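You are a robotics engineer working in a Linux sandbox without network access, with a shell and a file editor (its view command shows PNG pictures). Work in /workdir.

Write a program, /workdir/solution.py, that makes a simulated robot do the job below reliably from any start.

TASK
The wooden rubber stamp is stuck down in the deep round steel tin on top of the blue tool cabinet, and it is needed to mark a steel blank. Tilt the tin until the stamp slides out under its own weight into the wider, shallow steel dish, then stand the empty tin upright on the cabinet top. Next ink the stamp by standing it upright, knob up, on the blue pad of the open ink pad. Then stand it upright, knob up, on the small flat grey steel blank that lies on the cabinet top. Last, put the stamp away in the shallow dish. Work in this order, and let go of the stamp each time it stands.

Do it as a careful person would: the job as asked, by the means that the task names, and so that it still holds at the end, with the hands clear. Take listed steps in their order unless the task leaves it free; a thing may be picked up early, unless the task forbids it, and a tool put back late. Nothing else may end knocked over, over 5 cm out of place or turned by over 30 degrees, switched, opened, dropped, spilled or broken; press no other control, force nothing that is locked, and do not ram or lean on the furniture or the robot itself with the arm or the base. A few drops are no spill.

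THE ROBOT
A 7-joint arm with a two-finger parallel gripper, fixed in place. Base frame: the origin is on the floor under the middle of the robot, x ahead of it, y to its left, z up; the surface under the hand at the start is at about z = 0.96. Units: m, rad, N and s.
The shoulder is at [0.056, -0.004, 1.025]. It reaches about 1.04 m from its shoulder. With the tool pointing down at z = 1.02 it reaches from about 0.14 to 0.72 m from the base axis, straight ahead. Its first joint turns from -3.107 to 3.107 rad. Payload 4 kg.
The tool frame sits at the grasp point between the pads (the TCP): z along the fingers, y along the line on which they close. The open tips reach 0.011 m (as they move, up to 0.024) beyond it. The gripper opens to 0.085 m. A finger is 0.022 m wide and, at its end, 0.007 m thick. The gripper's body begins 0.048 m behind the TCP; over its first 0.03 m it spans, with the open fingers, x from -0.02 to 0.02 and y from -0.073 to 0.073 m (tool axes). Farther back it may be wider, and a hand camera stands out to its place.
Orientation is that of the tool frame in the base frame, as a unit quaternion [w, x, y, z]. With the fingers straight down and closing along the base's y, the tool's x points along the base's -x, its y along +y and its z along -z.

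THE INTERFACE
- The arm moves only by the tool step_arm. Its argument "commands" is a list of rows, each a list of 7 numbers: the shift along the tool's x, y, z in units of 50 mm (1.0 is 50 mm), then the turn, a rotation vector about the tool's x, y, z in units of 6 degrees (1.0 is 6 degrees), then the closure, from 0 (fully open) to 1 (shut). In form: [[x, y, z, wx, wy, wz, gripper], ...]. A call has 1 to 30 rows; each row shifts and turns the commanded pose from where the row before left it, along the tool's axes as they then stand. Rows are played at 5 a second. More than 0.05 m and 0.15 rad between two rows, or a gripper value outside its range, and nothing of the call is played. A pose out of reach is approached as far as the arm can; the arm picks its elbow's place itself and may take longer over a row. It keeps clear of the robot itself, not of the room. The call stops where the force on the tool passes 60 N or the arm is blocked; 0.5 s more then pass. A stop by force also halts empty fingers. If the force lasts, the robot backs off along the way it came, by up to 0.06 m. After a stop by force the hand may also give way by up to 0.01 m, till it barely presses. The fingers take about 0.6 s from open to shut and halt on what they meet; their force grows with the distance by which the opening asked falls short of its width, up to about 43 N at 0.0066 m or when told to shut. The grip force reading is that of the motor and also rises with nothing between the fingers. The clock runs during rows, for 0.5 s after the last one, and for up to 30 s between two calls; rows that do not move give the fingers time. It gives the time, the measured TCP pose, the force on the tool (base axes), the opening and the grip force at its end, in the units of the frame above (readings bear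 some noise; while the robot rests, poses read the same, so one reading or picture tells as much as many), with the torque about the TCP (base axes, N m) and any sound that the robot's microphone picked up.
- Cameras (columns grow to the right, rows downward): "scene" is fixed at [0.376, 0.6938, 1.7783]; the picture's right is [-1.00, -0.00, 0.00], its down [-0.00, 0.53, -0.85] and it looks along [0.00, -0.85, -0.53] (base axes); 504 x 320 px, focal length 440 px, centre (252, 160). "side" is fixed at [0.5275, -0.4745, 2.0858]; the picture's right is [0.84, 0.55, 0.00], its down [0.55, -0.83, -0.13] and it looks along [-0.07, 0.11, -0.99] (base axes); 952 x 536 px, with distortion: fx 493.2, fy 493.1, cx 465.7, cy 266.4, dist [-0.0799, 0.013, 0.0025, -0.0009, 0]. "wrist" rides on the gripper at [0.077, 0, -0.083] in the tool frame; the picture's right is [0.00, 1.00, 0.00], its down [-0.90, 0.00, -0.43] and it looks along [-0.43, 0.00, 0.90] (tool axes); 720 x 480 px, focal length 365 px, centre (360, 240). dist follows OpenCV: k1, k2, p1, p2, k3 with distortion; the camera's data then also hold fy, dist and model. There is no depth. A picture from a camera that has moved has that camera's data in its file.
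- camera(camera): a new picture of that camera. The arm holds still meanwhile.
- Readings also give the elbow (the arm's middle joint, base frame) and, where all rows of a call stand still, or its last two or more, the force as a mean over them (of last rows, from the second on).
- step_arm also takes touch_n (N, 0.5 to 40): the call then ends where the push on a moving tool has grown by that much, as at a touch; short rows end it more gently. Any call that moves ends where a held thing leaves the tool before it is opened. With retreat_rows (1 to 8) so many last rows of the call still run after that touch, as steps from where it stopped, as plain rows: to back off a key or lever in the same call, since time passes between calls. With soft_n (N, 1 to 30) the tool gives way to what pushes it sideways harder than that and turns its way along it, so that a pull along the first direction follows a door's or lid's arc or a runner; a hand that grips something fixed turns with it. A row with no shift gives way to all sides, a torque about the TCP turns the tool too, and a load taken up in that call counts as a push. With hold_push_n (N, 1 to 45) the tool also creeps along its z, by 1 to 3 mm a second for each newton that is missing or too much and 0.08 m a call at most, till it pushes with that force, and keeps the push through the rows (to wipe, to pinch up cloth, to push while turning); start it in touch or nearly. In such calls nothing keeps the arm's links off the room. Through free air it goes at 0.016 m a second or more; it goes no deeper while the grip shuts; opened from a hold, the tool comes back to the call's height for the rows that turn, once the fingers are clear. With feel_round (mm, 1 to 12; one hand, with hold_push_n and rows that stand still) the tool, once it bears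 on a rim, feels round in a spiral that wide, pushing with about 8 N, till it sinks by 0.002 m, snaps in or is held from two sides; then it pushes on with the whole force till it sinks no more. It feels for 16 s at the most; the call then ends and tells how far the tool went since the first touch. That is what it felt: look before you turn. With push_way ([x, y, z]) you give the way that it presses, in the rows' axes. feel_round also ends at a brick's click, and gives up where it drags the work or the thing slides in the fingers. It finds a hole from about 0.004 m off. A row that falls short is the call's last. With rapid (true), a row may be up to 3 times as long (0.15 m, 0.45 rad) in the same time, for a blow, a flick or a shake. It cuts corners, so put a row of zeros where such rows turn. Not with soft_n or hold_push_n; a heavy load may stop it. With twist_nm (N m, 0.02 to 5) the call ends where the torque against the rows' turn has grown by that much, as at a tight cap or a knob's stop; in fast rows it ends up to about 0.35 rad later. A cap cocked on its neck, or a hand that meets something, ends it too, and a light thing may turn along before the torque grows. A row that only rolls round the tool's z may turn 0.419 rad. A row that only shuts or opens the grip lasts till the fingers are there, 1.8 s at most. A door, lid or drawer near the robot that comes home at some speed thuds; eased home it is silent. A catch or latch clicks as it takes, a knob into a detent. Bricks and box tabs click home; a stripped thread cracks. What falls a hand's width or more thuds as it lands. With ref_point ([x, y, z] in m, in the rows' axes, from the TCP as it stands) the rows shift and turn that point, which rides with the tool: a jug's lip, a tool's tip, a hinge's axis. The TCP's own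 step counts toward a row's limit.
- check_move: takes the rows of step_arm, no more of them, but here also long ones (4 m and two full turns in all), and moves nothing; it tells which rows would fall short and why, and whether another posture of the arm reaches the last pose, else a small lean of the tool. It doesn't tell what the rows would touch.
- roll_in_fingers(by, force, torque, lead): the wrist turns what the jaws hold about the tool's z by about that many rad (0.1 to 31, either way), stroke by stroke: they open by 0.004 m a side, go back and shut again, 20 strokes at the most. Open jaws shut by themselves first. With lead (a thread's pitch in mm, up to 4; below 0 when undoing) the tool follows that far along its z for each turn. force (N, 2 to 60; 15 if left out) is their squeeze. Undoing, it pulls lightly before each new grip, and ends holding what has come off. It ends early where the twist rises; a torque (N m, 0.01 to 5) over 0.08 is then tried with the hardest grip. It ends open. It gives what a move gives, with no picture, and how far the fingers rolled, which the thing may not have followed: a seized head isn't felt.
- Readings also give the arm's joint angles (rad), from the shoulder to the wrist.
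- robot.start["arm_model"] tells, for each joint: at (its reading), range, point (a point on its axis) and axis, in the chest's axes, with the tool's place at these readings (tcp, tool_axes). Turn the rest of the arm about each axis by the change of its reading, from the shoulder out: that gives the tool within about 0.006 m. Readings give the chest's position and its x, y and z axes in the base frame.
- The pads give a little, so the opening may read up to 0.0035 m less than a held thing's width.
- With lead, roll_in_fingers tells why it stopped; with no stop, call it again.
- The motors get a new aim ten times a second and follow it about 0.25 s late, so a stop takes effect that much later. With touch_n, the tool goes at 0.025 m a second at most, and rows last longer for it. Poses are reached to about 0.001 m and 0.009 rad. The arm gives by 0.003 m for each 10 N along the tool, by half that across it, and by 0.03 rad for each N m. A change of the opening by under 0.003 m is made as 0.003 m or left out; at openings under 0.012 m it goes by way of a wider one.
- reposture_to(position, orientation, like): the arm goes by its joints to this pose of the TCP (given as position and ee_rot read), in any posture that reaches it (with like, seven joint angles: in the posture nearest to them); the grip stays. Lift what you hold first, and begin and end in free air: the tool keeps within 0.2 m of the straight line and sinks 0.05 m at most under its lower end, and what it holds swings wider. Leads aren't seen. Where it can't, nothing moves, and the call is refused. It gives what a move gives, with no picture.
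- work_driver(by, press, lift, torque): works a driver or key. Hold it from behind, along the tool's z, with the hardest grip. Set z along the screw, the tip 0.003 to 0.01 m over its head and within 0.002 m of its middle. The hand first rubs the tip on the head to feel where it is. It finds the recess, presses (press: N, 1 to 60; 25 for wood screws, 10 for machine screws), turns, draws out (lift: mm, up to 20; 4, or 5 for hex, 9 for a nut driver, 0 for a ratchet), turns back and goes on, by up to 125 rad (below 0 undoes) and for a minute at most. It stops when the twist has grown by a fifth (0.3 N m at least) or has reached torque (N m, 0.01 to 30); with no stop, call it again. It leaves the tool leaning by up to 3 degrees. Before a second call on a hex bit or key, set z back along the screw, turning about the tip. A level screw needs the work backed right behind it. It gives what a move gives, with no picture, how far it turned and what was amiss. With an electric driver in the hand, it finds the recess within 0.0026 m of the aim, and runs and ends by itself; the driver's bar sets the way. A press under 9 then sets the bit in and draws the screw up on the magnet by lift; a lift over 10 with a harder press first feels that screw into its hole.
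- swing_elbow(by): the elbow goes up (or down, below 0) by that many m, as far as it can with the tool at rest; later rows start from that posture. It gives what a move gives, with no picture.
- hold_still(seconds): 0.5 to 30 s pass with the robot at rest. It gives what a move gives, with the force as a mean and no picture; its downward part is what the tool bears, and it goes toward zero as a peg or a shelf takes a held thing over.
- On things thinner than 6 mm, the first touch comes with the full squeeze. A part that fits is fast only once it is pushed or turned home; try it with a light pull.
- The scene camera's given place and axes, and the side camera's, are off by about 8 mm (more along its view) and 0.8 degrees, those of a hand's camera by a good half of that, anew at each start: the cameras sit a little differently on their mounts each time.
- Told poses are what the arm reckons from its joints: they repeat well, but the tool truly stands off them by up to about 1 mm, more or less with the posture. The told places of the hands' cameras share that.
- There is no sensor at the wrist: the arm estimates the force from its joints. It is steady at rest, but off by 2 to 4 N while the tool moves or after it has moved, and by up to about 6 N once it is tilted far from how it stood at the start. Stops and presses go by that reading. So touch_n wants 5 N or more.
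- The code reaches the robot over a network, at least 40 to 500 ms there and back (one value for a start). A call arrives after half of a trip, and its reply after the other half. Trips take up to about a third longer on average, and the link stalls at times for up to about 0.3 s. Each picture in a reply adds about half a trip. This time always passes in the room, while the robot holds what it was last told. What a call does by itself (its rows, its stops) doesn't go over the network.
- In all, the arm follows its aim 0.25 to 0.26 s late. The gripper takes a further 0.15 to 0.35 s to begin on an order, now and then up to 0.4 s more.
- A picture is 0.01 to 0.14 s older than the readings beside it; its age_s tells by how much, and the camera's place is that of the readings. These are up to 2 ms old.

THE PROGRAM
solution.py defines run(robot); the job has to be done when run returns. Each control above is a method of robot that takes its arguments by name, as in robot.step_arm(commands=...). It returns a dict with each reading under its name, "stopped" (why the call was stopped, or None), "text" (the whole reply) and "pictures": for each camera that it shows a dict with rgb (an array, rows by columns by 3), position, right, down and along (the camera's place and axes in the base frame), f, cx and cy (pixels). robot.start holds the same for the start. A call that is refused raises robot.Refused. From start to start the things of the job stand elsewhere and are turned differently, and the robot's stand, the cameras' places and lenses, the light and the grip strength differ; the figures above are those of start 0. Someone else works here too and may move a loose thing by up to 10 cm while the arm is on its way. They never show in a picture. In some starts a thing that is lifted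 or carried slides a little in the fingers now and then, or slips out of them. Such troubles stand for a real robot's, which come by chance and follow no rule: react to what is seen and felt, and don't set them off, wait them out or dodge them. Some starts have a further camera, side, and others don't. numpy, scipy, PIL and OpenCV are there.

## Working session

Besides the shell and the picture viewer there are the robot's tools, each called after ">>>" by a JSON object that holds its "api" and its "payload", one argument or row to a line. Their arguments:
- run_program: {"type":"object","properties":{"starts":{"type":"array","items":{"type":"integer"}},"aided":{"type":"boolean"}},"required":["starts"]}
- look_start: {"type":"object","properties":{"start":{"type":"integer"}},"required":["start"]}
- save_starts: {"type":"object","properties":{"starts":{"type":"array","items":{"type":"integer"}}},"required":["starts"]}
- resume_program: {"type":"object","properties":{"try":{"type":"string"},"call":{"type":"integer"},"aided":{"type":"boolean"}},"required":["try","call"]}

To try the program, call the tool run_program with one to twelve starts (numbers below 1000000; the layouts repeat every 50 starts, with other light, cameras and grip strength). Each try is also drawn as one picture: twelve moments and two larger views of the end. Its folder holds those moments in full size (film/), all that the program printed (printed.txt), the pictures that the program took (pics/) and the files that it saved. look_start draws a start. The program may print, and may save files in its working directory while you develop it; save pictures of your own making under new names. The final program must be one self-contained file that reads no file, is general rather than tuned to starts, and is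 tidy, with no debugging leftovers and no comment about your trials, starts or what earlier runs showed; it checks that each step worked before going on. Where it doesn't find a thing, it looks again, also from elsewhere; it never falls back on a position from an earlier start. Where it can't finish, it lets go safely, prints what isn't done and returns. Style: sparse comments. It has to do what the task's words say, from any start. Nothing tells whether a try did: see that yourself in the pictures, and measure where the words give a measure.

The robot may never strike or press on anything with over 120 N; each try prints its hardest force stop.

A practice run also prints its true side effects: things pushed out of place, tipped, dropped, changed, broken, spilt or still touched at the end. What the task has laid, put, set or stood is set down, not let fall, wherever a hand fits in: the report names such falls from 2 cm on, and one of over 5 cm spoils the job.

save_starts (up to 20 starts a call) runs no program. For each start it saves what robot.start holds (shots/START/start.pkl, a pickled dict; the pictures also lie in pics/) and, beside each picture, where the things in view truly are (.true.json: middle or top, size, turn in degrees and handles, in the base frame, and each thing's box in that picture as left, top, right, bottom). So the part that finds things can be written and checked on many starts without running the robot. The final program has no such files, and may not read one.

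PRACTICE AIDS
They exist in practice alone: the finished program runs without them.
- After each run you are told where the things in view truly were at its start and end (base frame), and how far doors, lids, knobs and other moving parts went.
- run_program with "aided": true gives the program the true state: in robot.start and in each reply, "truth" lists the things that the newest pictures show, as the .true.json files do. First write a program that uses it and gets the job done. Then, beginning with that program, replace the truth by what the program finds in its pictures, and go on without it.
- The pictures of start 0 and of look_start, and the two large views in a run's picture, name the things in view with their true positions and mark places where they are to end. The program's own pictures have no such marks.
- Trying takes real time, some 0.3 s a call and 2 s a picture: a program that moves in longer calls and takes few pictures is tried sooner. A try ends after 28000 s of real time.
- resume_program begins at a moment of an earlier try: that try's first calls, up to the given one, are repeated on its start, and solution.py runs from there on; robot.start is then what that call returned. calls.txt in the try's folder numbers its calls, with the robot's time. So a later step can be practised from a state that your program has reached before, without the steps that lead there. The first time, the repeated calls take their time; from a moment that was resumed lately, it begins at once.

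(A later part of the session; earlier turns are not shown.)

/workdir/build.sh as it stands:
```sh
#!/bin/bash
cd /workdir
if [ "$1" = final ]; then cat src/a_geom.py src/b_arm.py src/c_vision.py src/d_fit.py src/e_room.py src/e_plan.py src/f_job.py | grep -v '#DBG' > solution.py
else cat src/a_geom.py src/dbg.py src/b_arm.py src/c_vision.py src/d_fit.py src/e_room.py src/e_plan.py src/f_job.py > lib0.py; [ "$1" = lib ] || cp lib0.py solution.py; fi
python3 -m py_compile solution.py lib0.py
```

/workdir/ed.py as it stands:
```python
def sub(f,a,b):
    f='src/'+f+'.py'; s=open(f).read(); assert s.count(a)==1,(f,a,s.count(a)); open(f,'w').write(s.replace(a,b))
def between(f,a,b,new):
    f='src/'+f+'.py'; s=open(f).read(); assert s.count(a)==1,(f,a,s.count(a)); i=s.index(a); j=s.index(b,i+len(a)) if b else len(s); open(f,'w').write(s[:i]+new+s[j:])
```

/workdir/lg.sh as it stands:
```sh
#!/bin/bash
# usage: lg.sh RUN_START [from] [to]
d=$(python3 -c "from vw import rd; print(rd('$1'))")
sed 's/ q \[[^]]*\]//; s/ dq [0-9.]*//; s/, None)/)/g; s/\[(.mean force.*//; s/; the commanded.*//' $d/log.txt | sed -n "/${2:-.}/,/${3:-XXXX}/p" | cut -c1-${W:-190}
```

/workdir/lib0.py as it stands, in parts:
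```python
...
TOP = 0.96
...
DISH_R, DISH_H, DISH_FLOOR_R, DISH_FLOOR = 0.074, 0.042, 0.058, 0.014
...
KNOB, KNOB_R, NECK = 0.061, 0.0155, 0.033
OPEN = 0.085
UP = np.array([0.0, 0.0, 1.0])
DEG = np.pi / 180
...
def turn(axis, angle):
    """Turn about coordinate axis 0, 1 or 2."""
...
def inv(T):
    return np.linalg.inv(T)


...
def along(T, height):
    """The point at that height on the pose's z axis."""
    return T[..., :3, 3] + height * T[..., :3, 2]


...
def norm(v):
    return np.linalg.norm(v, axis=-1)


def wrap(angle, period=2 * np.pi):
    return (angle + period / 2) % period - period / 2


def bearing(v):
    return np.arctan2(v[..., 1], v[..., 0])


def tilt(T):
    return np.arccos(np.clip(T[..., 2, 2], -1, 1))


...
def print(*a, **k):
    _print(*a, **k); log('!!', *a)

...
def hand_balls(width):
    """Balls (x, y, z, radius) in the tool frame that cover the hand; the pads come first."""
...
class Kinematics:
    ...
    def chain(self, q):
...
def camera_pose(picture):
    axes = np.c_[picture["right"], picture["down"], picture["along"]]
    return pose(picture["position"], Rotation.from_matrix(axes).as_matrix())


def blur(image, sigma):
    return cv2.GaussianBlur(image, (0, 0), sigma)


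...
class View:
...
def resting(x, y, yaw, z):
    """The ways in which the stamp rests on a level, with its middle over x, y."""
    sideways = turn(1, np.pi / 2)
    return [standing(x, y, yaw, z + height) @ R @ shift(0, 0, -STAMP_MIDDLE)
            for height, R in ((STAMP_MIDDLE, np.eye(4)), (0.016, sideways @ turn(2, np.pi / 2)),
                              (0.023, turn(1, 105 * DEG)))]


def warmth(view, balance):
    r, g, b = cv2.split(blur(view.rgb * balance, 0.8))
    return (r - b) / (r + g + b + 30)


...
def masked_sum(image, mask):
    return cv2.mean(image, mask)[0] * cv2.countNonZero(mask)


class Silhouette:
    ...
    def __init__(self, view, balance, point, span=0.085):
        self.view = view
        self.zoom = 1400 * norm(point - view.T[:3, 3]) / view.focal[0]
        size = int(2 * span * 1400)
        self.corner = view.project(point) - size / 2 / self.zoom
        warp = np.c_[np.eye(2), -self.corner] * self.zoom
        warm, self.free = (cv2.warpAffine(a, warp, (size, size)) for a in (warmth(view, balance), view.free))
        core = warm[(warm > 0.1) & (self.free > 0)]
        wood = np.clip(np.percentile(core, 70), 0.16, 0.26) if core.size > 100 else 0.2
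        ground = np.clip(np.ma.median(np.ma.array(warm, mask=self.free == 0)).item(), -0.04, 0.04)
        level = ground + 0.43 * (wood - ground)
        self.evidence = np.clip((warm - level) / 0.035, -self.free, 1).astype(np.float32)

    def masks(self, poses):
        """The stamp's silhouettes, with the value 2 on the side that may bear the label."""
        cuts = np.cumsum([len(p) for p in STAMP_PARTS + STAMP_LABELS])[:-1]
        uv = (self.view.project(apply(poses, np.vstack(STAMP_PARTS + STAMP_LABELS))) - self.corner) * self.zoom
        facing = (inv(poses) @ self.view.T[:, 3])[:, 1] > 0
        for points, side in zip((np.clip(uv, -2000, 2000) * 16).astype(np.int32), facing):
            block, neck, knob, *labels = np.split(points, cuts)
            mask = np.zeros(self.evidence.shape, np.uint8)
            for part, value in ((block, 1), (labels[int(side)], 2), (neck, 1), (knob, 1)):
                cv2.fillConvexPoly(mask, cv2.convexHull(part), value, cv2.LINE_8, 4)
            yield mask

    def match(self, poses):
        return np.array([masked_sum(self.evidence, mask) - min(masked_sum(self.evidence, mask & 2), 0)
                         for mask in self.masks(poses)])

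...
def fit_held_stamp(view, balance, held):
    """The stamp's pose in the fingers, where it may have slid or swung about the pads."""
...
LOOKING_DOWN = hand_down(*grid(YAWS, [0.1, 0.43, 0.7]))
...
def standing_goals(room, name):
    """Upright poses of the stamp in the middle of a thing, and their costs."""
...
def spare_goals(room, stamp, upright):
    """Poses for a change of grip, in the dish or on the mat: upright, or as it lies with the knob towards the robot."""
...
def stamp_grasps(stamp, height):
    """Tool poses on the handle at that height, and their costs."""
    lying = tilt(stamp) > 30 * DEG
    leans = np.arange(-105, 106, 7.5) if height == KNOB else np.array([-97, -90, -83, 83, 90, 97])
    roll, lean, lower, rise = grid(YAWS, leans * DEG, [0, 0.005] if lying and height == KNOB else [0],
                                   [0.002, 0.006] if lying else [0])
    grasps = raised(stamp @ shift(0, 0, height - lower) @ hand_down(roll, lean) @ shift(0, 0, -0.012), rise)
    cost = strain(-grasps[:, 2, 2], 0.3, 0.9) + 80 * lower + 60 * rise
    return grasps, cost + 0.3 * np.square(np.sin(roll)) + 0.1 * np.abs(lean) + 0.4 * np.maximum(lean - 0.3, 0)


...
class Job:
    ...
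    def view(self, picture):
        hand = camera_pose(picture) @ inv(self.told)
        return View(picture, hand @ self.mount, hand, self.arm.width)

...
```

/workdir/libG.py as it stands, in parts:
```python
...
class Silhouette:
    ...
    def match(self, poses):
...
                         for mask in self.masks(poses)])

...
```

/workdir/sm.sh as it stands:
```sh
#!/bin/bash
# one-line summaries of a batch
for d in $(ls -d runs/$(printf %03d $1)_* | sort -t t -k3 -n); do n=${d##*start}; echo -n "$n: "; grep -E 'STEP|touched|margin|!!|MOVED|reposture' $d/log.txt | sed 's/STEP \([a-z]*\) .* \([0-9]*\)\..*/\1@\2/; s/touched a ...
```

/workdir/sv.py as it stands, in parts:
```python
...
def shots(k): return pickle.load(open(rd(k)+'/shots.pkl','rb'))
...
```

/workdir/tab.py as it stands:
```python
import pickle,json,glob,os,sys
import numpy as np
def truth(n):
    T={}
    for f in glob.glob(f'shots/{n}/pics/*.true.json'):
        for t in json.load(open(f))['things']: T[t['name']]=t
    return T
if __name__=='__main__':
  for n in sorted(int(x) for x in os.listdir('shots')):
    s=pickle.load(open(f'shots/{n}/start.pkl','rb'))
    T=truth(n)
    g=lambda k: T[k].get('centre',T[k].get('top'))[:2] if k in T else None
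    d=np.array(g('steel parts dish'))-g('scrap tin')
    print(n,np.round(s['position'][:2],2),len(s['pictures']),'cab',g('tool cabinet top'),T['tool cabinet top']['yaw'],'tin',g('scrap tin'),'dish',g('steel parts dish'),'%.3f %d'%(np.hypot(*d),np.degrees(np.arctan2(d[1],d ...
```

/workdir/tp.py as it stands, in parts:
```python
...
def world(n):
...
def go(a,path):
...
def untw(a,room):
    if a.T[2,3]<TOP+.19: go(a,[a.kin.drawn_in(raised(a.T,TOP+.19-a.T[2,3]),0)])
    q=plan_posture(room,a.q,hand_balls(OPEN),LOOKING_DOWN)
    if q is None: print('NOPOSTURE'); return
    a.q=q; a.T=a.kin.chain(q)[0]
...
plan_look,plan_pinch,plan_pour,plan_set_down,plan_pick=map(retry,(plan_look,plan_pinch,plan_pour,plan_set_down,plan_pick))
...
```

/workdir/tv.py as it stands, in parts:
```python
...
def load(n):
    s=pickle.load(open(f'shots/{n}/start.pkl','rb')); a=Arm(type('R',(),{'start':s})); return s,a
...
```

View /workdir/v/m1.png

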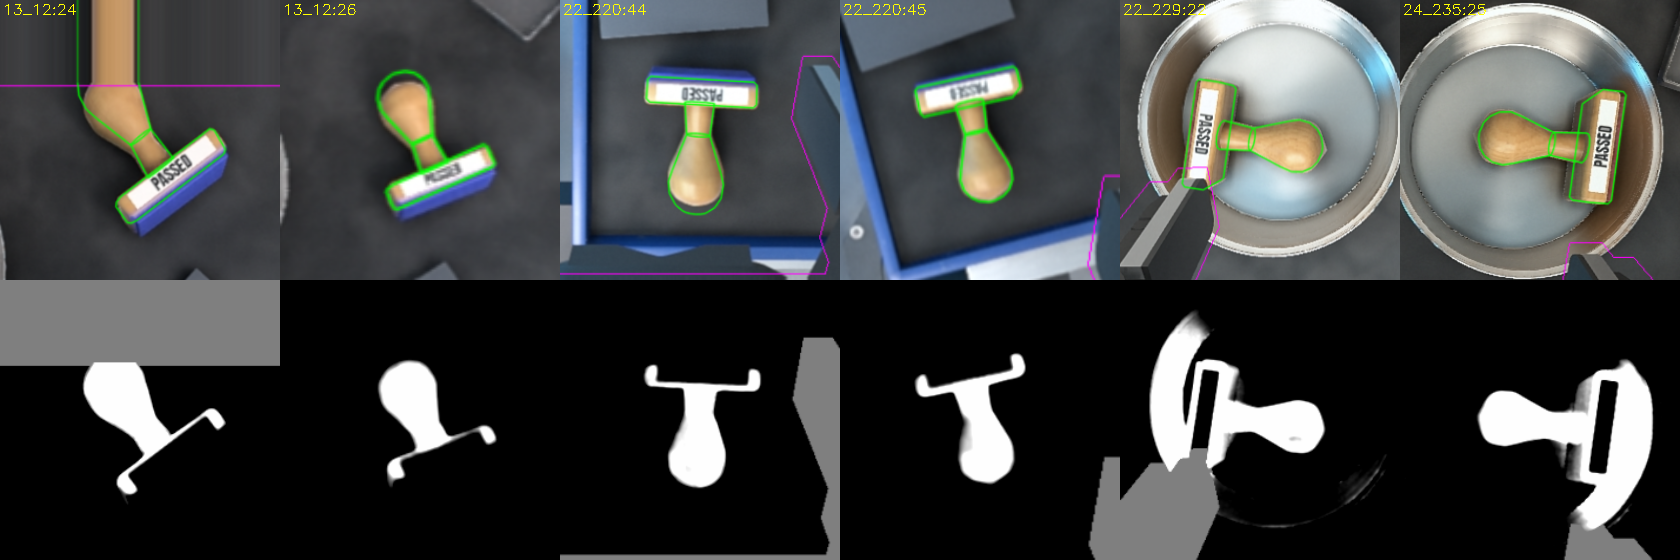

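```bash
cd /workdir && export OMP_NUM_THREADS=1 OPENBLAS_NUM_THREADS=1 && python3 - <<'E'
from ed import *
between('d_fit','''        warm, self.free = (cv2.warpAffine''','''    def masks(self''','''        warm, red, self.free = (cv2.warpAffine(a, warp, (size, size))
                                for a in (warmth(view, balance), blur(view.rgb[..., 0], 1.5), view.free))
        core, wood, bright = (warm > 0.1) & (self.free > 0), 0.2, 1.0
        if core.sum() > 100:
            wood, bright = np.clip(np.percentile(warm[core], 70), 0.16, 0.26), 0.9 * np.percentile(red[core], 70)
        ground = np.clip(np.ma.median(np.ma.array(warm, mask=self.free == 0)).item(), -0.04, 0.04)
        level = ground + 0.43 * (wood - ground)
        self.evidence = np.clip((warm - level) / 0.035, -self.free, 1).astype(np.float32)
        # Brown reflections in the dish's wall are darker than the wood, so dark parts count for less.
        self.weighed = np.minimum(self.evidence, np.square(red / bright)).astype(np.float32)

''')
sub('d_fit','''masked_sum(self.evidence, mask) - min(masked_sum(self.evidence, mask & 2), 0)''','''masked_sum(self.weighed, mask) - min(masked_sum(self.weighed, mask & 2), 0)''')
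E
sed -n 48,85p src/d_fit.py; ./build.sh lib; cat > t57.py <<'E'
import sys,glob,pickle,numpy as np,lib0,libF1
from lib0 import *
lib0.log=libF1.log=lambda *a:None
def one(d):
    out=[]; S=pickle.load(open(d+'/shots.pkl','rb')); prev=None
    for i,x in enumerate(S):
        t=next((t for t in x[6] or [] if t['name']=='rubber stamp'),None)
        hand=camera_pose(x[0])@inv(x[2]); r=[]
        if t and x[4]=='stamp':
            for M in (libF1,lib0):
                v=M.View(x[0],hand@x[1],hand,x[3]); T,q=M.fit_held_stamp(v,x[7],x[5])
                r+=[1000*max(norm(along(T,KNOB)-t['handles'][0]),norm(along(T,.039)-t['centre'])),abs(tilt(T)/DEG-t['tilt']),abs(wrap(bearing(T[:3,0])-t['yaw']*DEG,np.pi)/DEG)*(t['tilt']<30),q]
            out.append((d[5:]+f':{i+1}',r))
    return out
if __name__=='__main__':
    from multiprocessing import Pool
    ds=sorted(sum((glob.glob(f'runs/{int(r):03d}_*') for r in sys.argv[1:]),[]))
    with Pool(2) as P: R=sum(P.map(one,ds,1),[])
    A=np.array([r for _,r in R]); print(len(A)); np.set_printoptions(suppress=True,precision=2)
    print(np.percentile(A,[1,50,90,98,100],axis=0))
    for k,r in R:
        if r[4]>6 or r[5]>8 or r[6]>8: print(k,np.array(r))
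E
time timeout 560 python3 t57.py 26 24
```

```text
def masked_sum(image, mask):
    return cv2.mean(image, mask)[0] * cv2.countNonZero(mask)


class Silhouette:
    """Compares the stamp's outline with the wood-coloured part of a picture about a point."""

    def __init__(self, view, balance, point, span=0.085):
        self.view = view
        self.zoom = 1400 * norm(point - view.T[:3, 3]) / view.focal[0]
        size = int(2 * span * 1400)
        self.corner = view.project(point) - size / 2 / self.zoom
        warp = np.c_[np.eye(2), -self.corner] * self.zoom
        warm, red, self.free = (cv2.warpAffine(a, warp, (size, size))
                                for a in (warmth(view, balance), blur(view.rgb[..., 0], 1.5), view.free))
        core, wood, bright = (warm > 0.1) & (self.free > 0), 0.2, 1.0
        if core.sum() > 100:
            wood, bright = np.clip(np.percentile(warm[core], 70), 0.16, 0.26), 0.9 * np.percentile(red[core], 70)
        ground = np.clip(np.ma.median(np.ma.array(warm, mask=self.free == 0)).item(), -0.04, 0.04)
        level = ground + 0.43 * (wood - ground)
        self.evidence = np.clip((warm - level) / 0.035, -self.free, 1).astype(np.float32)
        # Brown reflections in the dish's wall are darker than the wood, so dark parts count for less.
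        self.weighed = np.minimum(self.evidence, np.square(red / bright)).astype(np.float32)

    def masks(self, poses):
        """The stamp's silhouettes, with the value 2 on the side that may bear the label."""
        cuts = np.cumsum([len(p) for p in STAMP_PARTS + STAMP_LABELS])[:-1]
        uv = (self.view.project(apply(poses, np.vstack(STAMP_PARTS + STAMP_LABELS))) - self.corner) * self.zoom
        facing = (inv(poses) @ self.view.T[:, 3])[:, 1] > 0
        for points, side in zip((np.clip(uv, -2000, 2000) * 16).astype(np.int32), facing):
            block, neck, knob, *labels = np.split(points, cuts)
            mask = np.zeros(self.evidence.shape, np.uint8)
            for part, value in ((block, 1), (labels[int(side)], 2), (neck, 1), (knob, 1)):
                cv2.fillConvexPoly(mask, cv2.convexHull(part), value, cv2.LINE_8, 4)
            yield mask

    def match(self, poses):
169
[[0.56 0.02 0.   0.47 0.66 0.02 0.   0.47]
 [1.94 1.   0.36 0.93 1.96 0.98 0.25 0.94]
 [3.54 2.68 1.48 0.96 3.62 2.06 1.43 0.97]
 [5.68 4.7  2.91 0.98 6.71 4.87 2.65 0.98]
 [8.13 5.28 3.53 0.99 8.36 6.22 3.56 0.99]]
024_start219:32 [5.51 4.89 0.   0.81 6.44 5.45 0.   0.81]
024_start219:45 [7.17 5.28 0.   0.9  7.8  6.22 0.   0.91]
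026_start443:28 [7.4  1.3  1.07 0.84 8.36 1.33 1.39 0.85]
026_start443:33 [4.1  4.98 1.   0.43 6.86 3.28 1.41 0.44]
026_start445:18 [8.13 1.68 0.88 0.98 7.7  1.39 0.96 0.98]
real	2m32.925s
user	4m52.641s
sys	0m1.783s
```

```bash
cd /workdir && export OMP_NUM_THREADS=1 OPENBLAS_NUM_THREADS=1 && cat tp.py | head -40; cat > tq3.py <<'E'
from tp import *
def sim(n):
    a,room,view=world(n); out=f'{n} r{norm(room.things["dish"][:2,3]-a.kin.shoulder[:2]):.2f}:'; rng=np.random.default_rng(n+2000)
    d=room.things['dish'][:3,3]; untw(a,room); q0=a.q.copy()
    for k in range(14):
        pd=bearing(d)+rng.uniform(-60,60)*DEG
        off=rng.uniform(0,0.022); o=pd+rng.normal()*.7
        S=resting(d[0]+off*np.cos(o),d[1]+off*np.sin(o),pd,TOP+DISH_FLOOR)[1]; S=S@turn(0,rng.normal()*.03); room.things['stamp']=S
        a.q=q0; a.T=a.kin.chain(q0)[0]; a.width=OPEN
        way=plan_look(room,a,hand_balls(OPEN),view,LOOKING_DOWN,along(S,.035),.07,.21,UP); go(a,way)
        aims=[standing_goals(room,'pad'),spare_goals(room,S,True),spare_goals(room,S,False)]
        for last in (0,1):
            for j,(h,goals) in enumerate([(KNOB,g) for g in aims]+[(NECK,aims[2])]):
                p=plan_pick(room,a,h,*goals)
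                if p: break
            if p: break
            untw(a,room)
        out+=f' {j}{"u"*last}' if p else f' X({wrap(pd-bearing(d))/DEG:.0f},{off*1000:.0f})'
    return out
if __name__=='__main__':
    from multiprocessing import Pool
    from tab import truth
    ns=[int(x) for x in sys.argv[1:]] or sorted(range(50),key=lambda n:-np.hypot(*truth(n)['steel parts dish']['centre'][:2]))[:12]
    with Pool(2) as P:
        for o in P.imap(sim,ns): print(o,flush=True)
E
time python3 tq3.py
```

```text
import sys
import lib0
from lib0 import *
from tab import truth
NM={'tape':'masking tape','pad':'ink pad','dish':'steel parts dish','tin':'scrap tin','blank':'short steel blank'}
L=[]
lib0.log=lambda *a:L.append(a)
def last():
    a=L[-1]; return f"[{a[2]}/{a[4]} c{a[6]:.2f} k{a[8]:.1f}]"
def world(n):
    s=pickle.load(open(f'shots/{n}/start.pkl','rb')); a=Arm(type('R',(),{'start':s})); Tr=truth(n)
    c=Tr['tool cabinet top']; cab=standing(*c['top'][:2],c['yaw']*DEG)
    room=Room(a.kin,cab)
    for k,v in NM.items():
        if v in Tr:
            t=Tr[v]; T=standing(*t['centre'][:2],t['yaw']*DEG)
            if k=='pad': T=T@shift(0,-0.036,0)
            room.things[k]=T
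    view=View(s['pictures']['wrist'],None,a.T)
    return a,room,view
def go(a,path):
    q0=a.q; a.q=a.kin.follow(a.q,list(path))[-1]; FL[0]+=int(q0[5]*a.q[5]<0); a.T=a.kin.chain(a.q)[0]
def untw(a,room):
    if a.T[2,3]<TOP+.19: go(a,[a.kin.drawn_in(raised(a.T,TOP+.19-a.T[2,3]),0)])
    q=plan_posture(room,a.q,hand_balls(OPEN),LOOKING_DOWN)
    if q is None: print('NOPOSTURE'); return
    a.q=q; a.T=a.kin.chain(q)[0]
FL=[0,0]
def retry(f):
    def g(room,a,*args):
        p=f(room,a,*args)
        if p is None and g.on:
            q,T=a.q,a.T
            if a.T[2,3]<TOP+.19: go(a,[a.kin.drawn_in(raised(a.T,TOP+.19-a.T[2,3]),0)])
            held=args[1] if f is plan_set_down0 and args[0]=='tin' else args[0] if f is plan_pour0 else None
            turned=LOOKING_DOWN if held is None else turn(2, YAWS) @ pose(R=held[:3, :3].T)
            q2=plan_posture(room,a.q,hand_balls(OPEN),turned)
            if q2 is not None: a.q=q2; a.T=a.kin.chain(q2)[0]
            p=f(room,a,*args)
            if p is None: a.q,a.T=q,T
14 r0.71: 2 3 X(20,20) 2 2 2 2 X(-4,8) 2 X(-9,15) 2 2 2 2
23 r0.69: 2 2 2 2 2 2 2 0 2 2 2 2 2 2
26 r0.69: 2 2 2 2 2 2 2 2 X(-19,21) 2 2 2 2 2
15 r0.68: 2 0 2 2 2 2 2 2 0 2 2 2 2 0
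49 r0.68: 2 3 2 2 X(13,15) 2 2 0 2 2 2 2 2 2
42 r0.67: 2 2 2 2 2 2 1 2 2 2 2 2 2 2
40 r0.68: 2 2 2 2 2 3 2 2 2 2 2 2 2 2
45 r0.67: 0 0 2 2 2 2 2 2 2 2 2 2 2 1
13 r0.67: 2 2 0 2 2 2 2 2 2 0 0 0 2 2
5 r0.67: 2 0 0 2 2 2 2 2 0 0 2 2 2 0
8 r0.66: 2 2 0 2 2 2 2 0 0 2 2 2 0 2
44 r0.66: 2 1 0 2 2 0 2 0 2 2 2 2 2 0
real	1m11.533s
user	2m5.120s
sys	0m0.925s
```

```bash
cd /workdir && export OMP_NUM_THREADS=1 OPENBLAS_NUM_THREADS=1 && python3 - <<'E'
from ed import *
sub('e_plan','np.arange(-105, 106, 7.5)','np.arange(-135, 136, 7.5)')
E
./build.sh lib; time python3 tq3.py
```

```text
14 r0.71: 2 2 2 2 2 2 2 2 2 2 2 2 2 2
23 r0.69: 2 2 2 2 2 2 2 0 2 2 2 2 2 2
26 r0.69: 2 2 2 2 2 2 2 2 2 2 2 2 2 2
15 r0.68: 2 0 2 2 2 2 2 2 0 2 2 2 2 0
49 r0.68: 2 2 2 2 2 2 2 0 2 2 2 2 2 2
42 r0.67: 2 2 2 2 2 2 1 2 2 2 2 2 2 2
40 r0.68: 2 2 2 2 2 2 2 2 2 2 2 2 2 2
45 r0.67: 0 0 2 2 2 2 2 2 2 2 2 2 2 1
13 r0.67: 2 2 0 2 2 2 2 2 2 0 0 0 2 2
5 r0.67: 2 0 0 2 2 2 2 2 0 0 2 2 2 0
8 r0.66: 2 2 0 2 2 2 2 0 0 2 2 2 0 2
44 r0.66: 2 1 0 2 2 0 2 0 2 2 2 2 2 0
real	1m27.690s
user	2m30.420s
sys	0m4.634s
```

```bash
cd /workdir && ./build.sh
```

```text
(no output)
```

>>> {"api": "run_program", "payload": {
  "starts": [414,441,514,564,526,549,523,540],
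  "aided": true
}}

```text
start 414: the program ran to its end; ended at 243 s after 104 calls; force stops 0; side effects: none; picture: runs/027_start414/film.png
truly, at the start (base frame, m): scrap tin middle [0.578, -0.31, 0.997], turned -90.0 degrees; steel parts dish middle [0.58, -0.49, 0.981], turned -67.0 degrees; tool cabinet top top [0.476, -0.42, 0.96], turned -90.0 degrees; rubber stamp middle [0.578, -0.31, 1.003], turned -90.0 degrees; ink pad middle [0.372, -0.445, 0.968], turned -15.0 degrees; short steel blank middle [0.32, -0.185, 0.964], turned -70.0 degrees
truly, at the end (base frame, m): scrap tin middle [0.572, -0.283, 0.997], turned -77.0 degrees; steel parts dish middle [0.58, -0.49, 0.981], turned -67.0 degrees; tool cabinet top top [0.476, -0.42, 0.96], turned -90.0 degrees; rubber stamp middle [0.58, -0.489, 1.013], turned 135.0 degrees; ink pad middle [0.372, -0.446, 0.968], turned -15.0 degrees; short steel blank middle [0.32, -0.185, 0.964], turned -70.0 degrees; masking tape middle [0.638, -0.66, 0.972], turned -90.0 degrees; top tool cabinet drawer middle [0.377, -0.42, 0.872], slid to 0.0 (shut 0.0, open 0.375); second tool cabinet drawer middle [0.377, -0.42, 0.779], slid to 0.0 (shut 0.0, open 0.375)
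truly, parts that move: top tool cabinet drawer slides from 0 (shut) to 375 (open) mm: 0 at the start, 0 to 0 on the way, 0 at the end; second tool cabinet drawer slides from 0 (shut) to 375 (open) mm: 0 at the start, 0 to 0 on the way, 0 at the end; third tool cabinet drawer slides from 0 (shut) to 375 (open) mm: 0 at the start, 0 to 0 on the way, 0 at the end
Done.

start 441: the program ran to its end; ended at 248 s after 105 calls; force stops 0; side effects: none; picture: runs/027_start441/film.png
truly, at the start (base frame, m): scrap tin middle [0.6, 0.228, 0.997], turned -90.0 degrees; steel parts dish middle [0.477, 0.065, 0.981], turned 1.0 degrees; tool cabinet top top [0.526, 0.08, 0.96], turned -90.0 degrees; rubber stamp middle [0.6, 0.228, 1.003], turned -90.0 degrees; ink pad middle [0.47, -0.145, 0.968], turned -131.0 degrees; short steel blank middle [0.356, 0.197, 0.964], turned -176.0 degrees
truly, at the end (base frame, m): scrap tin middle [0.604, 0.234, 0.997], turned -49.0 degrees; steel parts dish middle [0.477, 0.065, 0.981], turned 1.0 degrees; tool cabinet top top [0.526, 0.08, 0.96], turned -90.0 degrees; rubber stamp middle [0.477, 0.064, 1.013], turned 166.0 degrees; ink pad middle [0.47, -0.145, 0.968], turned -131.0 degrees; short steel blank middle [0.356, 0.197, 0.964], turned -176.0 degrees; top tool cabinet drawer middle [0.427, 0.08, 0.872], slid to 0.0 (shut 0.0, open 0.375); masking tape middle [0.66, -0.122, 0.972], turned -90.0 degrees
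truly, parts that move: top tool cabinet drawer slides from 0 (shut) to 375 (open) mm: 0 at the start, 0 to 0 on the way, 0 at the end; second tool cabinet drawer slides from 0 (shut) to 375 (open) mm: 0 at the start, 0 to 0 on the way, 0 at the end
Done.

start 514: the program ran to its end; ended at 302 s after 127 calls; force stops 0; side effects: none; picture: runs/027_start514/film.png
truly, at the start (base frame, m): scrap tin middle [0.578, -0.31, 0.997], turned -90.0 degrees; steel parts dish middle [0.58, -0.49, 0.981], turned -67.0 degrees; tool cabinet top top [0.476, -0.42, 0.96], turned -90.0 degrees; rubber stamp middle [0.578, -0.31, 1.003], turned -90.0 degrees; ink pad middle [0.372, -0.445, 0.968], turned -15.0 degrees; short steel blank middle [0.32, -0.185, 0.964], turned -70.0 degrees; top tool cabinet drawer middle [0.377, -0.42, 0.872], slid to 0.0 (shut 0.0, open 0.375)
truly, at the end (base frame, m): scrap tin middle [0.574, -0.274, 0.997], turned -62.0 degrees; steel parts dish middle [0.58, -0.49, 0.981], turned -67.0 degrees; tool cabinet top top [0.476, -0.42, 0.96], turned -90.0 degrees; rubber stamp middle [0.58, -0.486, 1.013], turned -45.0 degrees; ink pad middle [0.372, -0.445, 0.968], turned -15.0 degrees; short steel blank middle [0.32, -0.185, 0.964], turned -70.0 degrees; masking tape middle [0.638, -0.66, 0.972], turned -90.0 degrees; top tool cabinet drawer middle [0.377, -0.42, 0.872], slid to 0.0 (shut 0.0, open 0.375); second tool cabinet drawer middle [0.377, -0.42, 0.779], slid to 0.0 (shut 0.0, open 0.375)
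truly, parts that move: top tool cabinet drawer slides from 0 (shut) to 375 (open) mm: 0 at the start, 0 to 0 on the way, 0 at the end; second tool cabinet drawer slides from 0 (shut) to 375 (open) mm: 0 at the start, 0 to 0 on the way, 0 at the end; third tool cabinet drawer slides from 0 (shut) to 375 (open) mm: 0 at the start, 0 to 0 on the way, 0 at the end; fourth tool cabinet drawer slides from 0 (shut) to 375 (open) mm: 0 at the start, 0 to 0 on the way, 0 at the end
Done.

start 564: the program ran to its end; ended at 350 s after 126 calls; force stops 0; side effects: none; picture: runs/027_start564/film.png
truly, at the start (base frame, m): scrap tin middle [0.578, -0.31, 0.997], turned -90.0 degrees; steel parts dish middle [0.58, -0.49, 0.981], turned -67.0 degrees; tool cabinet top top [0.476, -0.42, 0.96], turned -90.0 degrees; rubber stamp middle [0.578, -0.31, 1.003], turned -90.0 degrees; ink pad middle [0.372, -0.445, 0.968], turned -15.0 degrees; short steel blank middle [0.32, -0.185, 0.964], turned -70.0 degrees
truly, at the end (base frame, m): scrap tin middle [0.574, -0.281, 0.997], turned -77.0 degrees; steel parts dish middle [0.58, -0.49, 0.981], turned -67.0 degrees; tool cabinet top top [0.476, -0.42, 0.96], turned -90.0 degrees; rubber stamp middle [0.58, -0.486, 1.013], turned 120.0 degrees; ink pad middle [0.372, -0.445, 0.968], turned -15.0 degrees; short steel blank middle [0.32, -0.185, 0.964], turned -70.0 degrees; masking tape middle [0.638, -0.66, 0.972], turned -90.0 degrees; top tool cabinet drawer middle [0.377, -0.42, 0.872], slid to 0.0 (shut 0.0, open 0.375); second tool cabinet drawer middle [0.377, -0.42, 0.779], slid to 0.0 (shut 0.0, open 0.375)
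truly, parts that move: top tool cabinet drawer slides from 0 (shut) to 375 (open) mm: 0 at the start, 0 to 0 on the way, 0 at the end; second tool cabinet drawer slides from 0 (shut) to 375 (open) mm: 0 at the start, 0 to 0 on the way, 0 at the end; third tool cabinet drawer slides from 0 (shut) to 375 (open) mm: 0 at the start, 0 to 0 on the way, 0 at the end; fourth tool cabinet drawer slides from 0 (shut) to 375 (open) mm: 0 at the start, 0 to 0 on the way, 0 at the end
Done.

start 526: the program ran to its end; ended at 290 s after 123 calls; force stops 0; side effects: none; picture: runs/027_start526/film.png
truly, at the start (base frame, m): scrap tin middle [0.55, -0.219, 0.997], turned -90.0 degrees; steel parts dish middle [0.624, -0.402, 0.981], turned -107.0 degrees; tool cabinet top top [0.476, -0.37, 0.96], turned -90.0 degrees; rubber stamp middle [0.55, -0.219, 1.003], turned -90.0 degrees; ink pad middle [0.359, -0.549, 0.968], turned -100.0 degrees; short steel blank middle [0.372, -0.269, 0.964], turned 163.0 degrees; top tool cabinet drawer middle [0.377, -0.37, 0.872], slid to 0.0 (shut 0.0, open 0.375)
truly, at the end (base frame, m): scrap tin middle [0.544, -0.197, 0.997], turned -91.0 degrees; steel parts dish middle [0.624, -0.402, 0.981], turned -107.0 degrees; tool cabinet top top [0.476, -0.37, 0.96], turned -90.0 degrees; rubber stamp middle [0.62, -0.401, 1.013], turned -15.0 degrees; ink pad middle [0.359, -0.549, 0.968], turned -100.0 degrees; short steel blank middle [0.372, -0.269, 0.964], turned 163.0 degrees; masking tape middle [0.61, -0.569, 0.972], turned -90.0 degrees; top tool cabinet drawer middle [0.377, -0.37, 0.872], slid to 0.0 (shut 0.0, open 0.375); second tool cabinet drawer middle [0.377, -0.37, 0.779], slid to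 0.0 (shut 0.0, open 0.375)
truly, parts that move: top tool cabinet drawer slides from 0 (shut) to 375 (open) mm: 0 at the start, 0 to 0 on the way, 0 at the end; second tool cabinet drawer slides from 0 (shut) to 375 (open) mm: 0 at the start, 0 to 0 on the way, 0 at the end; third tool cabinet drawer slides from 0 (shut) to 375 (open) mm: 0 at the start, 0 to 0 on the way, 0 at the end; fourth tool cabinet drawer slides from 0 (shut) to 375 (open) mm: 0 at the start, 0 to 0 on the way, 0 at the end
Done.

start 549: the program ran to its end; ended at 266 s after 105 calls; force stops 0; side effects: none; picture: runs/027_start549/film.png
truly, at the start (base frame, m): scrap tin middle [0.55, -0.205, 0.997], turned -90.0 degrees; steel parts dish middle [0.63, -0.363, 0.981], turned 168.0 degrees; tool cabinet top top [0.476, -0.37, 0.96], turned -90.0 degrees; rubber stamp middle [0.55, -0.205, 1.003], turned -90.0 degrees; ink pad middle [0.4, -0.492, 0.968], turned 174.0 degrees; short steel blank middle [0.367, -0.245, 0.964], turned -163.0 degrees; top tool cabinet drawer middle [0.377, -0.37, 0.872], slid to 0.0 (shut 0.0, open 0.375)
truly, at the end (base frame, m): scrap tin middle [0.542, -0.176, 0.997], turned -91.0 degrees; steel parts dish middle [0.63, -0.363, 0.981], turned 168.0 degrees; tool cabinet top top [0.476, -0.37, 0.96], turned -90.0 degrees; rubber stamp middle [0.626, -0.367, 1.013], turned -166.0 degrees; ink pad middle [0.4, -0.492, 0.968], turned 174.0 degrees; short steel blank middle [0.367, -0.245, 0.964], turned -163.0 degrees; masking tape middle [0.61, -0.555, 0.972], turned -90.0 degrees; top tool cabinet drawer middle [0.377, -0.37, 0.872], slid to 0.0 (shut 0.0, open 0.375); second tool cabinet drawer middle [0.377,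 -0.37, 0.779], slid to 0.0 (shut 0.0, open 0.375)
truly, parts that move: top tool cabinet drawer slides from 0 (shut) to 375 (open) mm: 0 at the start, 0 to 0 on the way, 0 at the end; second tool cabinet drawer slides from 0 (shut) to 375 (open) mm: 0 at the start, 0 to 0 on the way, 0 at the end; third tool cabinet drawer slides from 0 (shut) to 375 (open) mm: 0 at the start, 0 to 0 on the way, 0 at the end
Done.

start 523: the program ran to its end; ended at 278 s after 103 calls; force stops 0; side effects: none; picture: runs/027_start523/film.png
truly, at the start (base frame, m): scrap tin middle [0.6, -0.187, 0.997], turned -90.0 degrees; steel parts dish middle [0.65, -0.361, 0.981], turned 149.0 degrees; tool cabinet top top [0.526, -0.37, 0.96], turned -90.0 degrees; rubber stamp middle [0.6, -0.187, 1.003], turned -90.0 degrees; ink pad middle [0.411, -0.319, 0.968], turned -52.0 degrees; short steel blank middle [0.375, -0.15, 0.964], turned -22.0 degrees; top tool cabinet drawer middle [0.427, -0.37, 0.872], slid to 0.0 (shut 0.0, open 0.375)
truly, at the end (base frame, m): scrap tin middle [0.582, -0.162, 0.997], turned -93.0 degrees; steel parts dish middle [0.65, -0.361, 0.981], turned 149.0 degrees; tool cabinet top top [0.526, -0.37, 0.96], turned -90.0 degrees; rubber stamp middle [0.65, -0.361, 1.013], turned -15.0 degrees; ink pad middle [0.411, -0.319, 0.968], turned -52.0 degrees; short steel blank middle [0.375, -0.15, 0.964], turned -22.0 degrees; masking tape middle [0.66, -0.537, 0.972], turned -90.0 degrees; top tool cabinet drawer middle [0.427, -0.37, 0.872], slid to 0.0 (shut 0.0, open 0.375); second tool cabinet drawer middle [0.427, -0.37, 0.779], slid to 0.0 (shut 0.0, open 0.375)
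truly, parts that move: top tool cabinet drawer slides from 0 (shut) to 375 (open) mm: 0 at the start, 0 to 0 on the way, 0 at the end; second tool cabinet drawer slides from 0 (shut) to 375 (open) mm: 0 at the start, 0 to 0 on the way, 0 at the end; third tool cabinet drawer slides from 0 (shut) to 375 (open) mm: 0 at the start, 0 to 0 on the way, 0 at the end
Done.

start 540: the program ran to its end; ended at 404 s after 148 calls; force stops 0; side effects: none; picture: runs/027_start540/film.png
truly, at the start (base frame, m): scrap tin middle [0.55, -0.275, 0.997], turned -90.0 degrees; steel parts dish middle [0.567, -0.446, 0.981], turned 20.0 degrees; tool cabinet top top [0.476, -0.42, 0.96], turned -90.0 degrees; rubber stamp middle [0.55, -0.275, 1.003], turned -90.0 degrees; ink pad middle [0.354, -0.551, 0.968], turned 57.0 degrees; short steel blank middle [0.371, -0.171, 0.964], turned 104.0 degrees; top tool cabinet drawer middle [0.377, -0.42, 0.872], slid to 0.0 (shut 0.0, open 0.375)
truly, at the end (base frame, m): scrap tin middle [0.556, -0.222, 0.997], turned -80.0 degrees; steel parts dish middle [0.567, -0.446, 0.981], turned 20.0 degrees; tool cabinet top top [0.476, -0.42, 0.96], turned -90.0 degrees; rubber stamp middle [0.565, -0.444, 1.013], turned -75.0 degrees; ink pad middle [0.354, -0.551, 0.968], turned 57.0 degrees; short steel blank middle [0.371, -0.171, 0.964], turned 104.0 degrees; masking tape middle [0.61, -0.625, 0.972], turned -90.0 degrees; top tool cabinet drawer middle [0.377, -0.42, 0.872], slid to 0.0 (shut 0.0, open 0.375); second tool cabinet drawer middle [0.377, -0.42, 0.779], slid to 0.0 (shut 0.0, open 0.375)
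truly, parts that move: top tool cabinet drawer slides from 0 (shut) to 375 (open) mm: 0 at the start, 0 to 0 on the way, 0 at the end; second tool cabinet drawer slides from 0 (shut) to 375 (open) mm: 0 at the start, 0 to 0 on the way, 0 at the end; third tool cabinet drawer slides from 0 (shut) to 375 (open) mm: 0 at the start, 0 to 0 on the way, 0 at the end; fourth tool cabinet drawer slides from 0 (shut) to 375 (open) mm: 0 at the start, 0 to 0 on the way, 0 at the end
the stamp has slipped out of the fingers
Done.
```

```bash
cd /workdir && ./sm.sh 27; for s in 514 564 526 540; do echo == $s; W=170 ./lg.sh 27_$s 'STEP ink' 'touched' | grep -E 'picture|stamp fit|grip|plan_pick [1-9]|touched' | cut -c1-175 | sed "s/('p tin'[^)]*)//"; done
```

```text
414: find@0 RP pour@11 stand@70 t-2 ink@94 t1 p(16,15,0) stand@150 t0 b(19,8,0) put@196 t1 !Done. 
441: find@0 RP pour@11 stand@76 t4 ink@99 t0 p(16,10,1) stand@160 t1 b(20,9,0) put@204 t-0 !Done. 
514: find@0 RP pour@11 stand@69 t0 ink@91 t-4 p(14,-129,94) t0 p(20,14,1) stand@196 t0 RP b(19,10,0) put@253 t-2 !Done. 
523: find@0 RP pour@13 stand@82 t1 ink@106 t0 p(19,15,0) stand@172 t-1 b(20,10,0) put@222 t-0 !Done. 
526: find@0 RP pour@11 stand@70 t1 ink@91 t-2 p(-103,-66,86) t0 p(20,15,0) stand@197 t0 b(19,7,1) put@245 t2 !Done. 
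540: find@0 RP pour@11 stand@78 t4 ink@104 t-2 p(-116,-98,89) t1 p(19,16,0) stand@226 !stamp SLIP RP t0 b(18,5,0) put@348 t-1 !Done. 
549: find@0 RP pour@11 stand@73 t0 ink@97 t-0 p(16,13,0) stand@159 t-1 b(20,9,0) put@206 t-4 !Done. 
564: find@0 RP pour@13 stand@82 t4 ink@111 t-3 p(0,-158,93) t0 p(19,13,0) stand@235 t0 b(20,9,1) put@288 t-1 !Done. 
== 514
picture 14  ('stamp', [0.599, -0.499, 0.99], -116.0, 89, [[0.618, -0.509, 0.99]])
  stamp fit [0.608, -0.504, 0.998] [0.61, -0.501, 1.02] tilt 10 yaw 152 xz 0.008 q 0.506 [1129]
  stamp fit [0.598, -0.501, 0.989] [0.618, -0.511, 0.988] tilt 93 yaw 63 xz -0.005 q 0.936 [2602]
  stamp fit [0.598, -0.499, 0.995] [0.617, -0.509, 0.995] tilt 91 yaw 73 xz -0.993 q 0.56 [1611]
  stamp fit [0.598, -0.501, 0.99] [0.618, -0.511, 0.988] tilt 93 yaw 63 xz -0.01 q 0.935 [2623, 2507, 2490, 2276, 2359, 2223]
picture 15  ('stamp', [0.599, -0.499, 0.99], -116.0, 89, [[0.618, -0.509, 0.99]])
  choose plan_pick 947 tried 6 comfort 0.157 cost 2.956
  grip 0.043 0.043 0.1 [0.4, 0.4, -0.2] 
picture 16  ('stamp', [0.599, -0.499, 0.99], -116.0, 89, [[0.618, -0.509, 0.99]])
  stamp fit [0.598, -0.501, 0.989] [0.618, -0.511, 0.989] tilt 90 yaw 63 xz -0.004 q 0.832 [6700, 6237, 6285, 5976, 4825, 3166]
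  grip 0.0 0.031 41.2 [-2.1, 1.6, 0.6] 
picture 17  ('stamp', [0.598, -0.5, 1.02], -116.0, 89, [[0.618, -0.509, 1.02]])
  stamp fit [0.596, -0.501, 1.018] [0.615, -0.511, 1.017] tilt 92 yaw 63 xz 0.001 q 0.897 [6398, 6219, 6248, 5639, -156, 6165, 6260, 6073, 6010]
picture 18  ('stamp', [0.415, -0.289, 1.011], -8.0, 86, [[0.418, -0.268, 1.012]])
  stamp fit [0.414, -0.292, 1.009] [0.418, -0.27, 1.008] tilt 91 yaw 170 xz -0.004 q 0.839 [5166, 5006, 5022, 4858, -582, 4951, 5035, 4848, 4771]
  touched at -4.242
== 564
picture 14  ('stamp', [0.593, -0.478, 0.99], -76.0, 89, [[0.615, -0.473, 0.99]])
  stamp fit [0.599, -0.474, 1.01] [0.6, -0.471, 1.032] tilt 7 yaw 14 xz -0.069 q 0.413 [1114]
  stamp fit [0.592, -0.478, 0.99] [0.614, -0.472, 0.99] tilt 90 yaw 104 xz 0.07 q 0.953 [2640]
  stamp fit [0.592, -0.477, 0.996] [0.613, -0.472, 0.993] tilt 97 yaw -124 xz -0.986 q 0.626 [1804]
  stamp fit [0.592, -0.478, 0.99] [0.614, -0.472, 0.99] tilt 90 yaw 104 xz 0.081 q 0.955 [2677, 2526, 2560, 2346, 2458, 2349]
picture 15  ('stamp', [0.593, -0.478, 0.99], -76.0, 89, [[0.615, -0.473, 0.99]])
  choose plan_pick 689 tried 1 comfort 0.362 cost 2.151
  grip 0.043 0.043 0.0 [-0.7, -0.9, -0.8] 
picture 16  ('stamp', [0.593, -0.478, 0.99], -76.0, 89, [[0.615, -0.473, 0.99]])
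  stamp fit [0.593, -0.477, 0.991] [0.614, -0.472, 0.99] tilt 91 yaw 104 xz 0.034 q 0.801 [6323, 5980, 5812, 5056, 4565, 3091]
  grip 0.0 0.031 41.8 [-0.2, -1.7, -1.1] 
picture 17  ('stamp', [0.593, -0.478, 1.019], -76.0, 87, [[0.614, -0.473, 1.02]])
  stamp fit [0.592, -0.478, 1.017] [0.613, -0.473, 1.016] tilt 92 yaw 104 xz 0.01 q 0.84 [4729, 4224, 4583, 2692, 122, 4098, 4663, 3990, 3857]
picture 18  ('stamp', [0.421, -0.286, 1.013], 21.0, 85, [[0.414, -0.266, 1.015]])
  stamp fit [0.421, -0.286, 1.011] [0.413, -0.266, 1.012] tilt 89 yaw -159 xz -0.001 q 0.823 [4056, 3874, 3908, 3679, 234, 3780, 3912, 3369, 3315]
  touched at -3.392
== 526
picture 14  ('stamp', [0.638, -0.385, 0.99], -82.0, 89, [[0.66, -0.382, 0.99]])
  stamp fit [0.647, -0.382, 1.001] [0.65, -0.379, 1.023] tilt 11 yaw 9 xz -0.166 q 0.488 [1204]
  stamp fit [0.637, -0.383, 0.99] [0.659, -0.38, 0.99] tilt 90 yaw 98 xz -0.0 q 0.961 [2680]
  stamp fit [0.636, -0.383, 0.997] [0.657, -0.38, 0.994] tilt 98 yaw 154 xz -0.985 q 0.573 [1712]
  stamp fit [0.637, -0.383, 0.991] [0.659, -0.38, 0.991] tilt 90 yaw 98 xz 0.087 q 0.965 [2709, 2544, 2611, 2399, 2535, 1789]
picture 15  ('stamp', [0.638, -0.385, 0.99], -82.0, 89, [[0.66, -0.382, 0.99]])
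  choose plan_pick 710 tried 1 comfort 0.365 cost 2.828
  grip 0.043 0.044 0.0 [-2.3, 0.2, -0.7] 
picture 16  ('stamp', [0.638, -0.385, 0.99], -82.0, 89, [[0.66, -0.382, 0.99]])
  stamp fit [0.637, -0.383, 0.991] [0.659, -0.38, 0.99] tilt 91 yaw 99 xz 0.069 q 0.803 [6261, 5989, 5902, 5416, 5418, 3273]
  grip 0.0 0.031 38.6 [-2.3, 0.5, 1.2] 
picture 17  ('stamp', [0.638, -0.383, 1.019], -80.0, 89, [[0.66, -0.38, 1.02]])
  stamp fit [0.638, -0.383, 1.019] [0.66, -0.379, 1.018] tilt 92 yaw 99 xz -0.003 q 0.902 [7348, 7188, 7200, 6975, 1970, 7062, 7232, 7093, 7030]
picture 18  ('stamp', [0.447, -0.392, 1.011], -46.0, 87, [[0.462, -0.377, 1.012]])
  stamp fit [0.447, -0.392, 1.01] [0.463, -0.377, 1.01] tilt 91 yaw 134 xz -0.004 q 0.884 [7497, 7327, 7356, 7251, 1117, 7304, 7369, 7171, 7171]
  touched at -2.423
== 540
picture 14  ('stamp', [0.585, -0.427, 0.99], -90.0, 89, [[0.607, -0.427, 0.99]])
  stamp fit [0.602, -0.422, 1.01] [0.602, -0.423, 1.032] tilt 4 yaw 27 xz 0.041 q 0.539 [1244]
  stamp fit [0.585, -0.426, 0.991] [0.607, -0.426, 0.99] tilt 91 yaw 90 xz 0.014 q 0.95 [2624]
  stamp fit [0.586, -0.426, 0.996] [0.608, -0.425, 0.994] tilt 96 yaw 171 xz -0.994 q 0.621 [1801]
  stamp fit [0.585, -0.426, 0.991] [0.607, -0.426, 0.99] tilt 91 yaw 90 xz 0.024 q 0.952 [2636, 2542, 2528, 2484, 2460, 1795]
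picture 15  ('stamp', [0.585, -0.427, 0.99], -90.0, 89, [[0.607, -0.427, 0.99]])
  choose plan_pick 460 tried 2 comfort 0.288 cost 2.806
  grip 0.043 0.043 0.1 [2.2, -0.2, 1.4] 
picture 16  ('stamp', [0.585, -0.427, 0.99], -90.0, 89, [[0.607, -0.427, 0.99]])
  stamp fit [0.585, -0.426, 0.992] [0.607, -0.426, 0.992] tilt 90 yaw 91 xz 0.019 q 0.789 [6217, 5856, 5857, 4693, 4880, 3191]
  grip 0.0 0.032 27.4 [1.9, -0.4, 4.6] 
picture 17  ('stamp', [0.585, -0.426, 1.019], -88.0, 89, [[0.606, -0.425, 1.02]])
  stamp fit [0.585, -0.426, 1.02] [0.607, -0.425, 1.019] tilt 93 yaw 92 xz 0.003 q 0.858 [5125, 4965, 4988, 2888, -47, 4823, 5048, 4390, 4374]
picture 18  ('stamp', [0.395, -0.346, 1.012], -15.0, 83, [[0.401, -0.325, 1.015]])
  stamp fit [0.396, -0.346, 1.011] [0.402, -0.325, 1.013] tilt 87 yaw 165 xz -0.019 q 0.83 [3804, 3304, 3648, 2276, 119, 3608, 3660, 3021, 2932]
  touched at -2.553
```

```bash
cd /workdir && export OMP_NUM_THREADS=1 OPENBLAS_NUM_THREADS=1 && ./build.sh lib && (timeout 570 python3 tp.py > tp4.txt; wc -l tp4.txt; grep -c FAIL tp4.txt; grep -c FAIL tp3.txt); diff -r src_final1 src
```

```text
50 tp4.txt
0
0
diff -r src_final1/d_fit.py src/d_fit.py
62,64c62,66
<         warm, self.free = (cv2.warpAffine(a, warp, (size, size)) for a in (warmth(view, balance), view.free))
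<         core = warm[(warm > 0.1) & (self.free > 0)]
<         wood = np.clip(np.percentile(core, 70), 0.16, 0.26) if core.size > 100 else 0.2
---
>         warm, red, self.free = (cv2.warpAffine(a, warp, (size, size))
>                                 for a in (warmth(view, balance), blur(view.rgb[..., 0], 1.5), view.free))
>         core, wood, bright = (warm > 0.1) & (self.free > 0), 0.2, 1.0
>         if core.sum() > 100:
>             wood, bright = np.clip(np.percentile(warm[core], 70), 0.16, 0.26), 0.9 * np.percentile(red[core], 70)
67a70,71
>         # Brown reflections in the dish's wall are darker than the wood, so dark parts count for less.
>         self.weighed = np.minimum(self.evidence, np.square(red / bright)).astype(np.float32)
82c86
<         return np.array([masked_sum(self.evidence, mask) - min(masked_sum(self.evidence, mask & 2), 0)
---
>         return np.array([masked_sum(self.weighed, mask) - min(masked_sum(self.weighed, mask & 2), 0)
95c99
< def fit_stamp(silhouettes, guesses, spread, stiffness, pivot=STAMP_MIDDLE, frame=np.eye(4)):
---
> def fit_stamp(silhouettes, guesses, spread, stiffness, pivot=STAMP_MIDDLE, frame=np.eye(4), level=np.inf):
105,106c109,112
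<             change = 2 * np.log1p(np.square(X / spread) / 2).sum(-1)
<             return sum(s.match(poses(X)) for s in silhouettes) - stiffness * change
---
>             tries, change = poses(X), 2 * np.log1p(np.square(X / spread) / 2).sum(-1)
>             lowest = apply(tries, STAMP_POINTS)[..., 2].min(-1)
>             unsupported = np.abs(lowest - np.clip(lowest, TOP - 0.001, level + 0.006))
>             return sum(s.match(tries) for s in silhouettes) - stiffness * change - 6e4 * unsupported
119c125
<     offsets = np.arange(-0.024, 0.025, 0.008)
---
>     offsets = np.linspace(-0.028, 0.028, 9)
123,125c129,132
<     T, quality = fit_stamp([silhouette], guesses, spread, 15.0)
<     if quality > 0.3 and tilt(T) > 30 * DEG:
<         T, quality = fit_stamp([silhouette], rolled(T), spread * [0.5, 0.5, 0.5, 2, 2, 1], 15.0)
---
>     fits = [fit_stamp([silhouette], [guess], spread, 15.0, level=level)[0] for guess in guesses]
>     T = max(fits, key=lambda fit: silhouette.match(fit[None])[0] * max(silhouette.quality(fit, 0.85), 0))
>     if silhouette.quality(T) > 0.3 and tilt(T) > 30 * DEG:
>         T = fit_stamp([silhouette], rolled(T), spread * [0.5, 0.5, 0.5, 2, 2, 1], 15.0, level=level)[0]
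diff -r src_final1/e_plan.py src/e_plan.py
249c249
<     leans = np.arange(-105, 106, 7.5) if height == KNOB else np.array([-97, -90, -83, 83, 90, 97])
---
>     leans = np.arange(-135, 136, 7.5) if height == KNOB else np.array([-97, -90, -83, 83, 90, 97])
```

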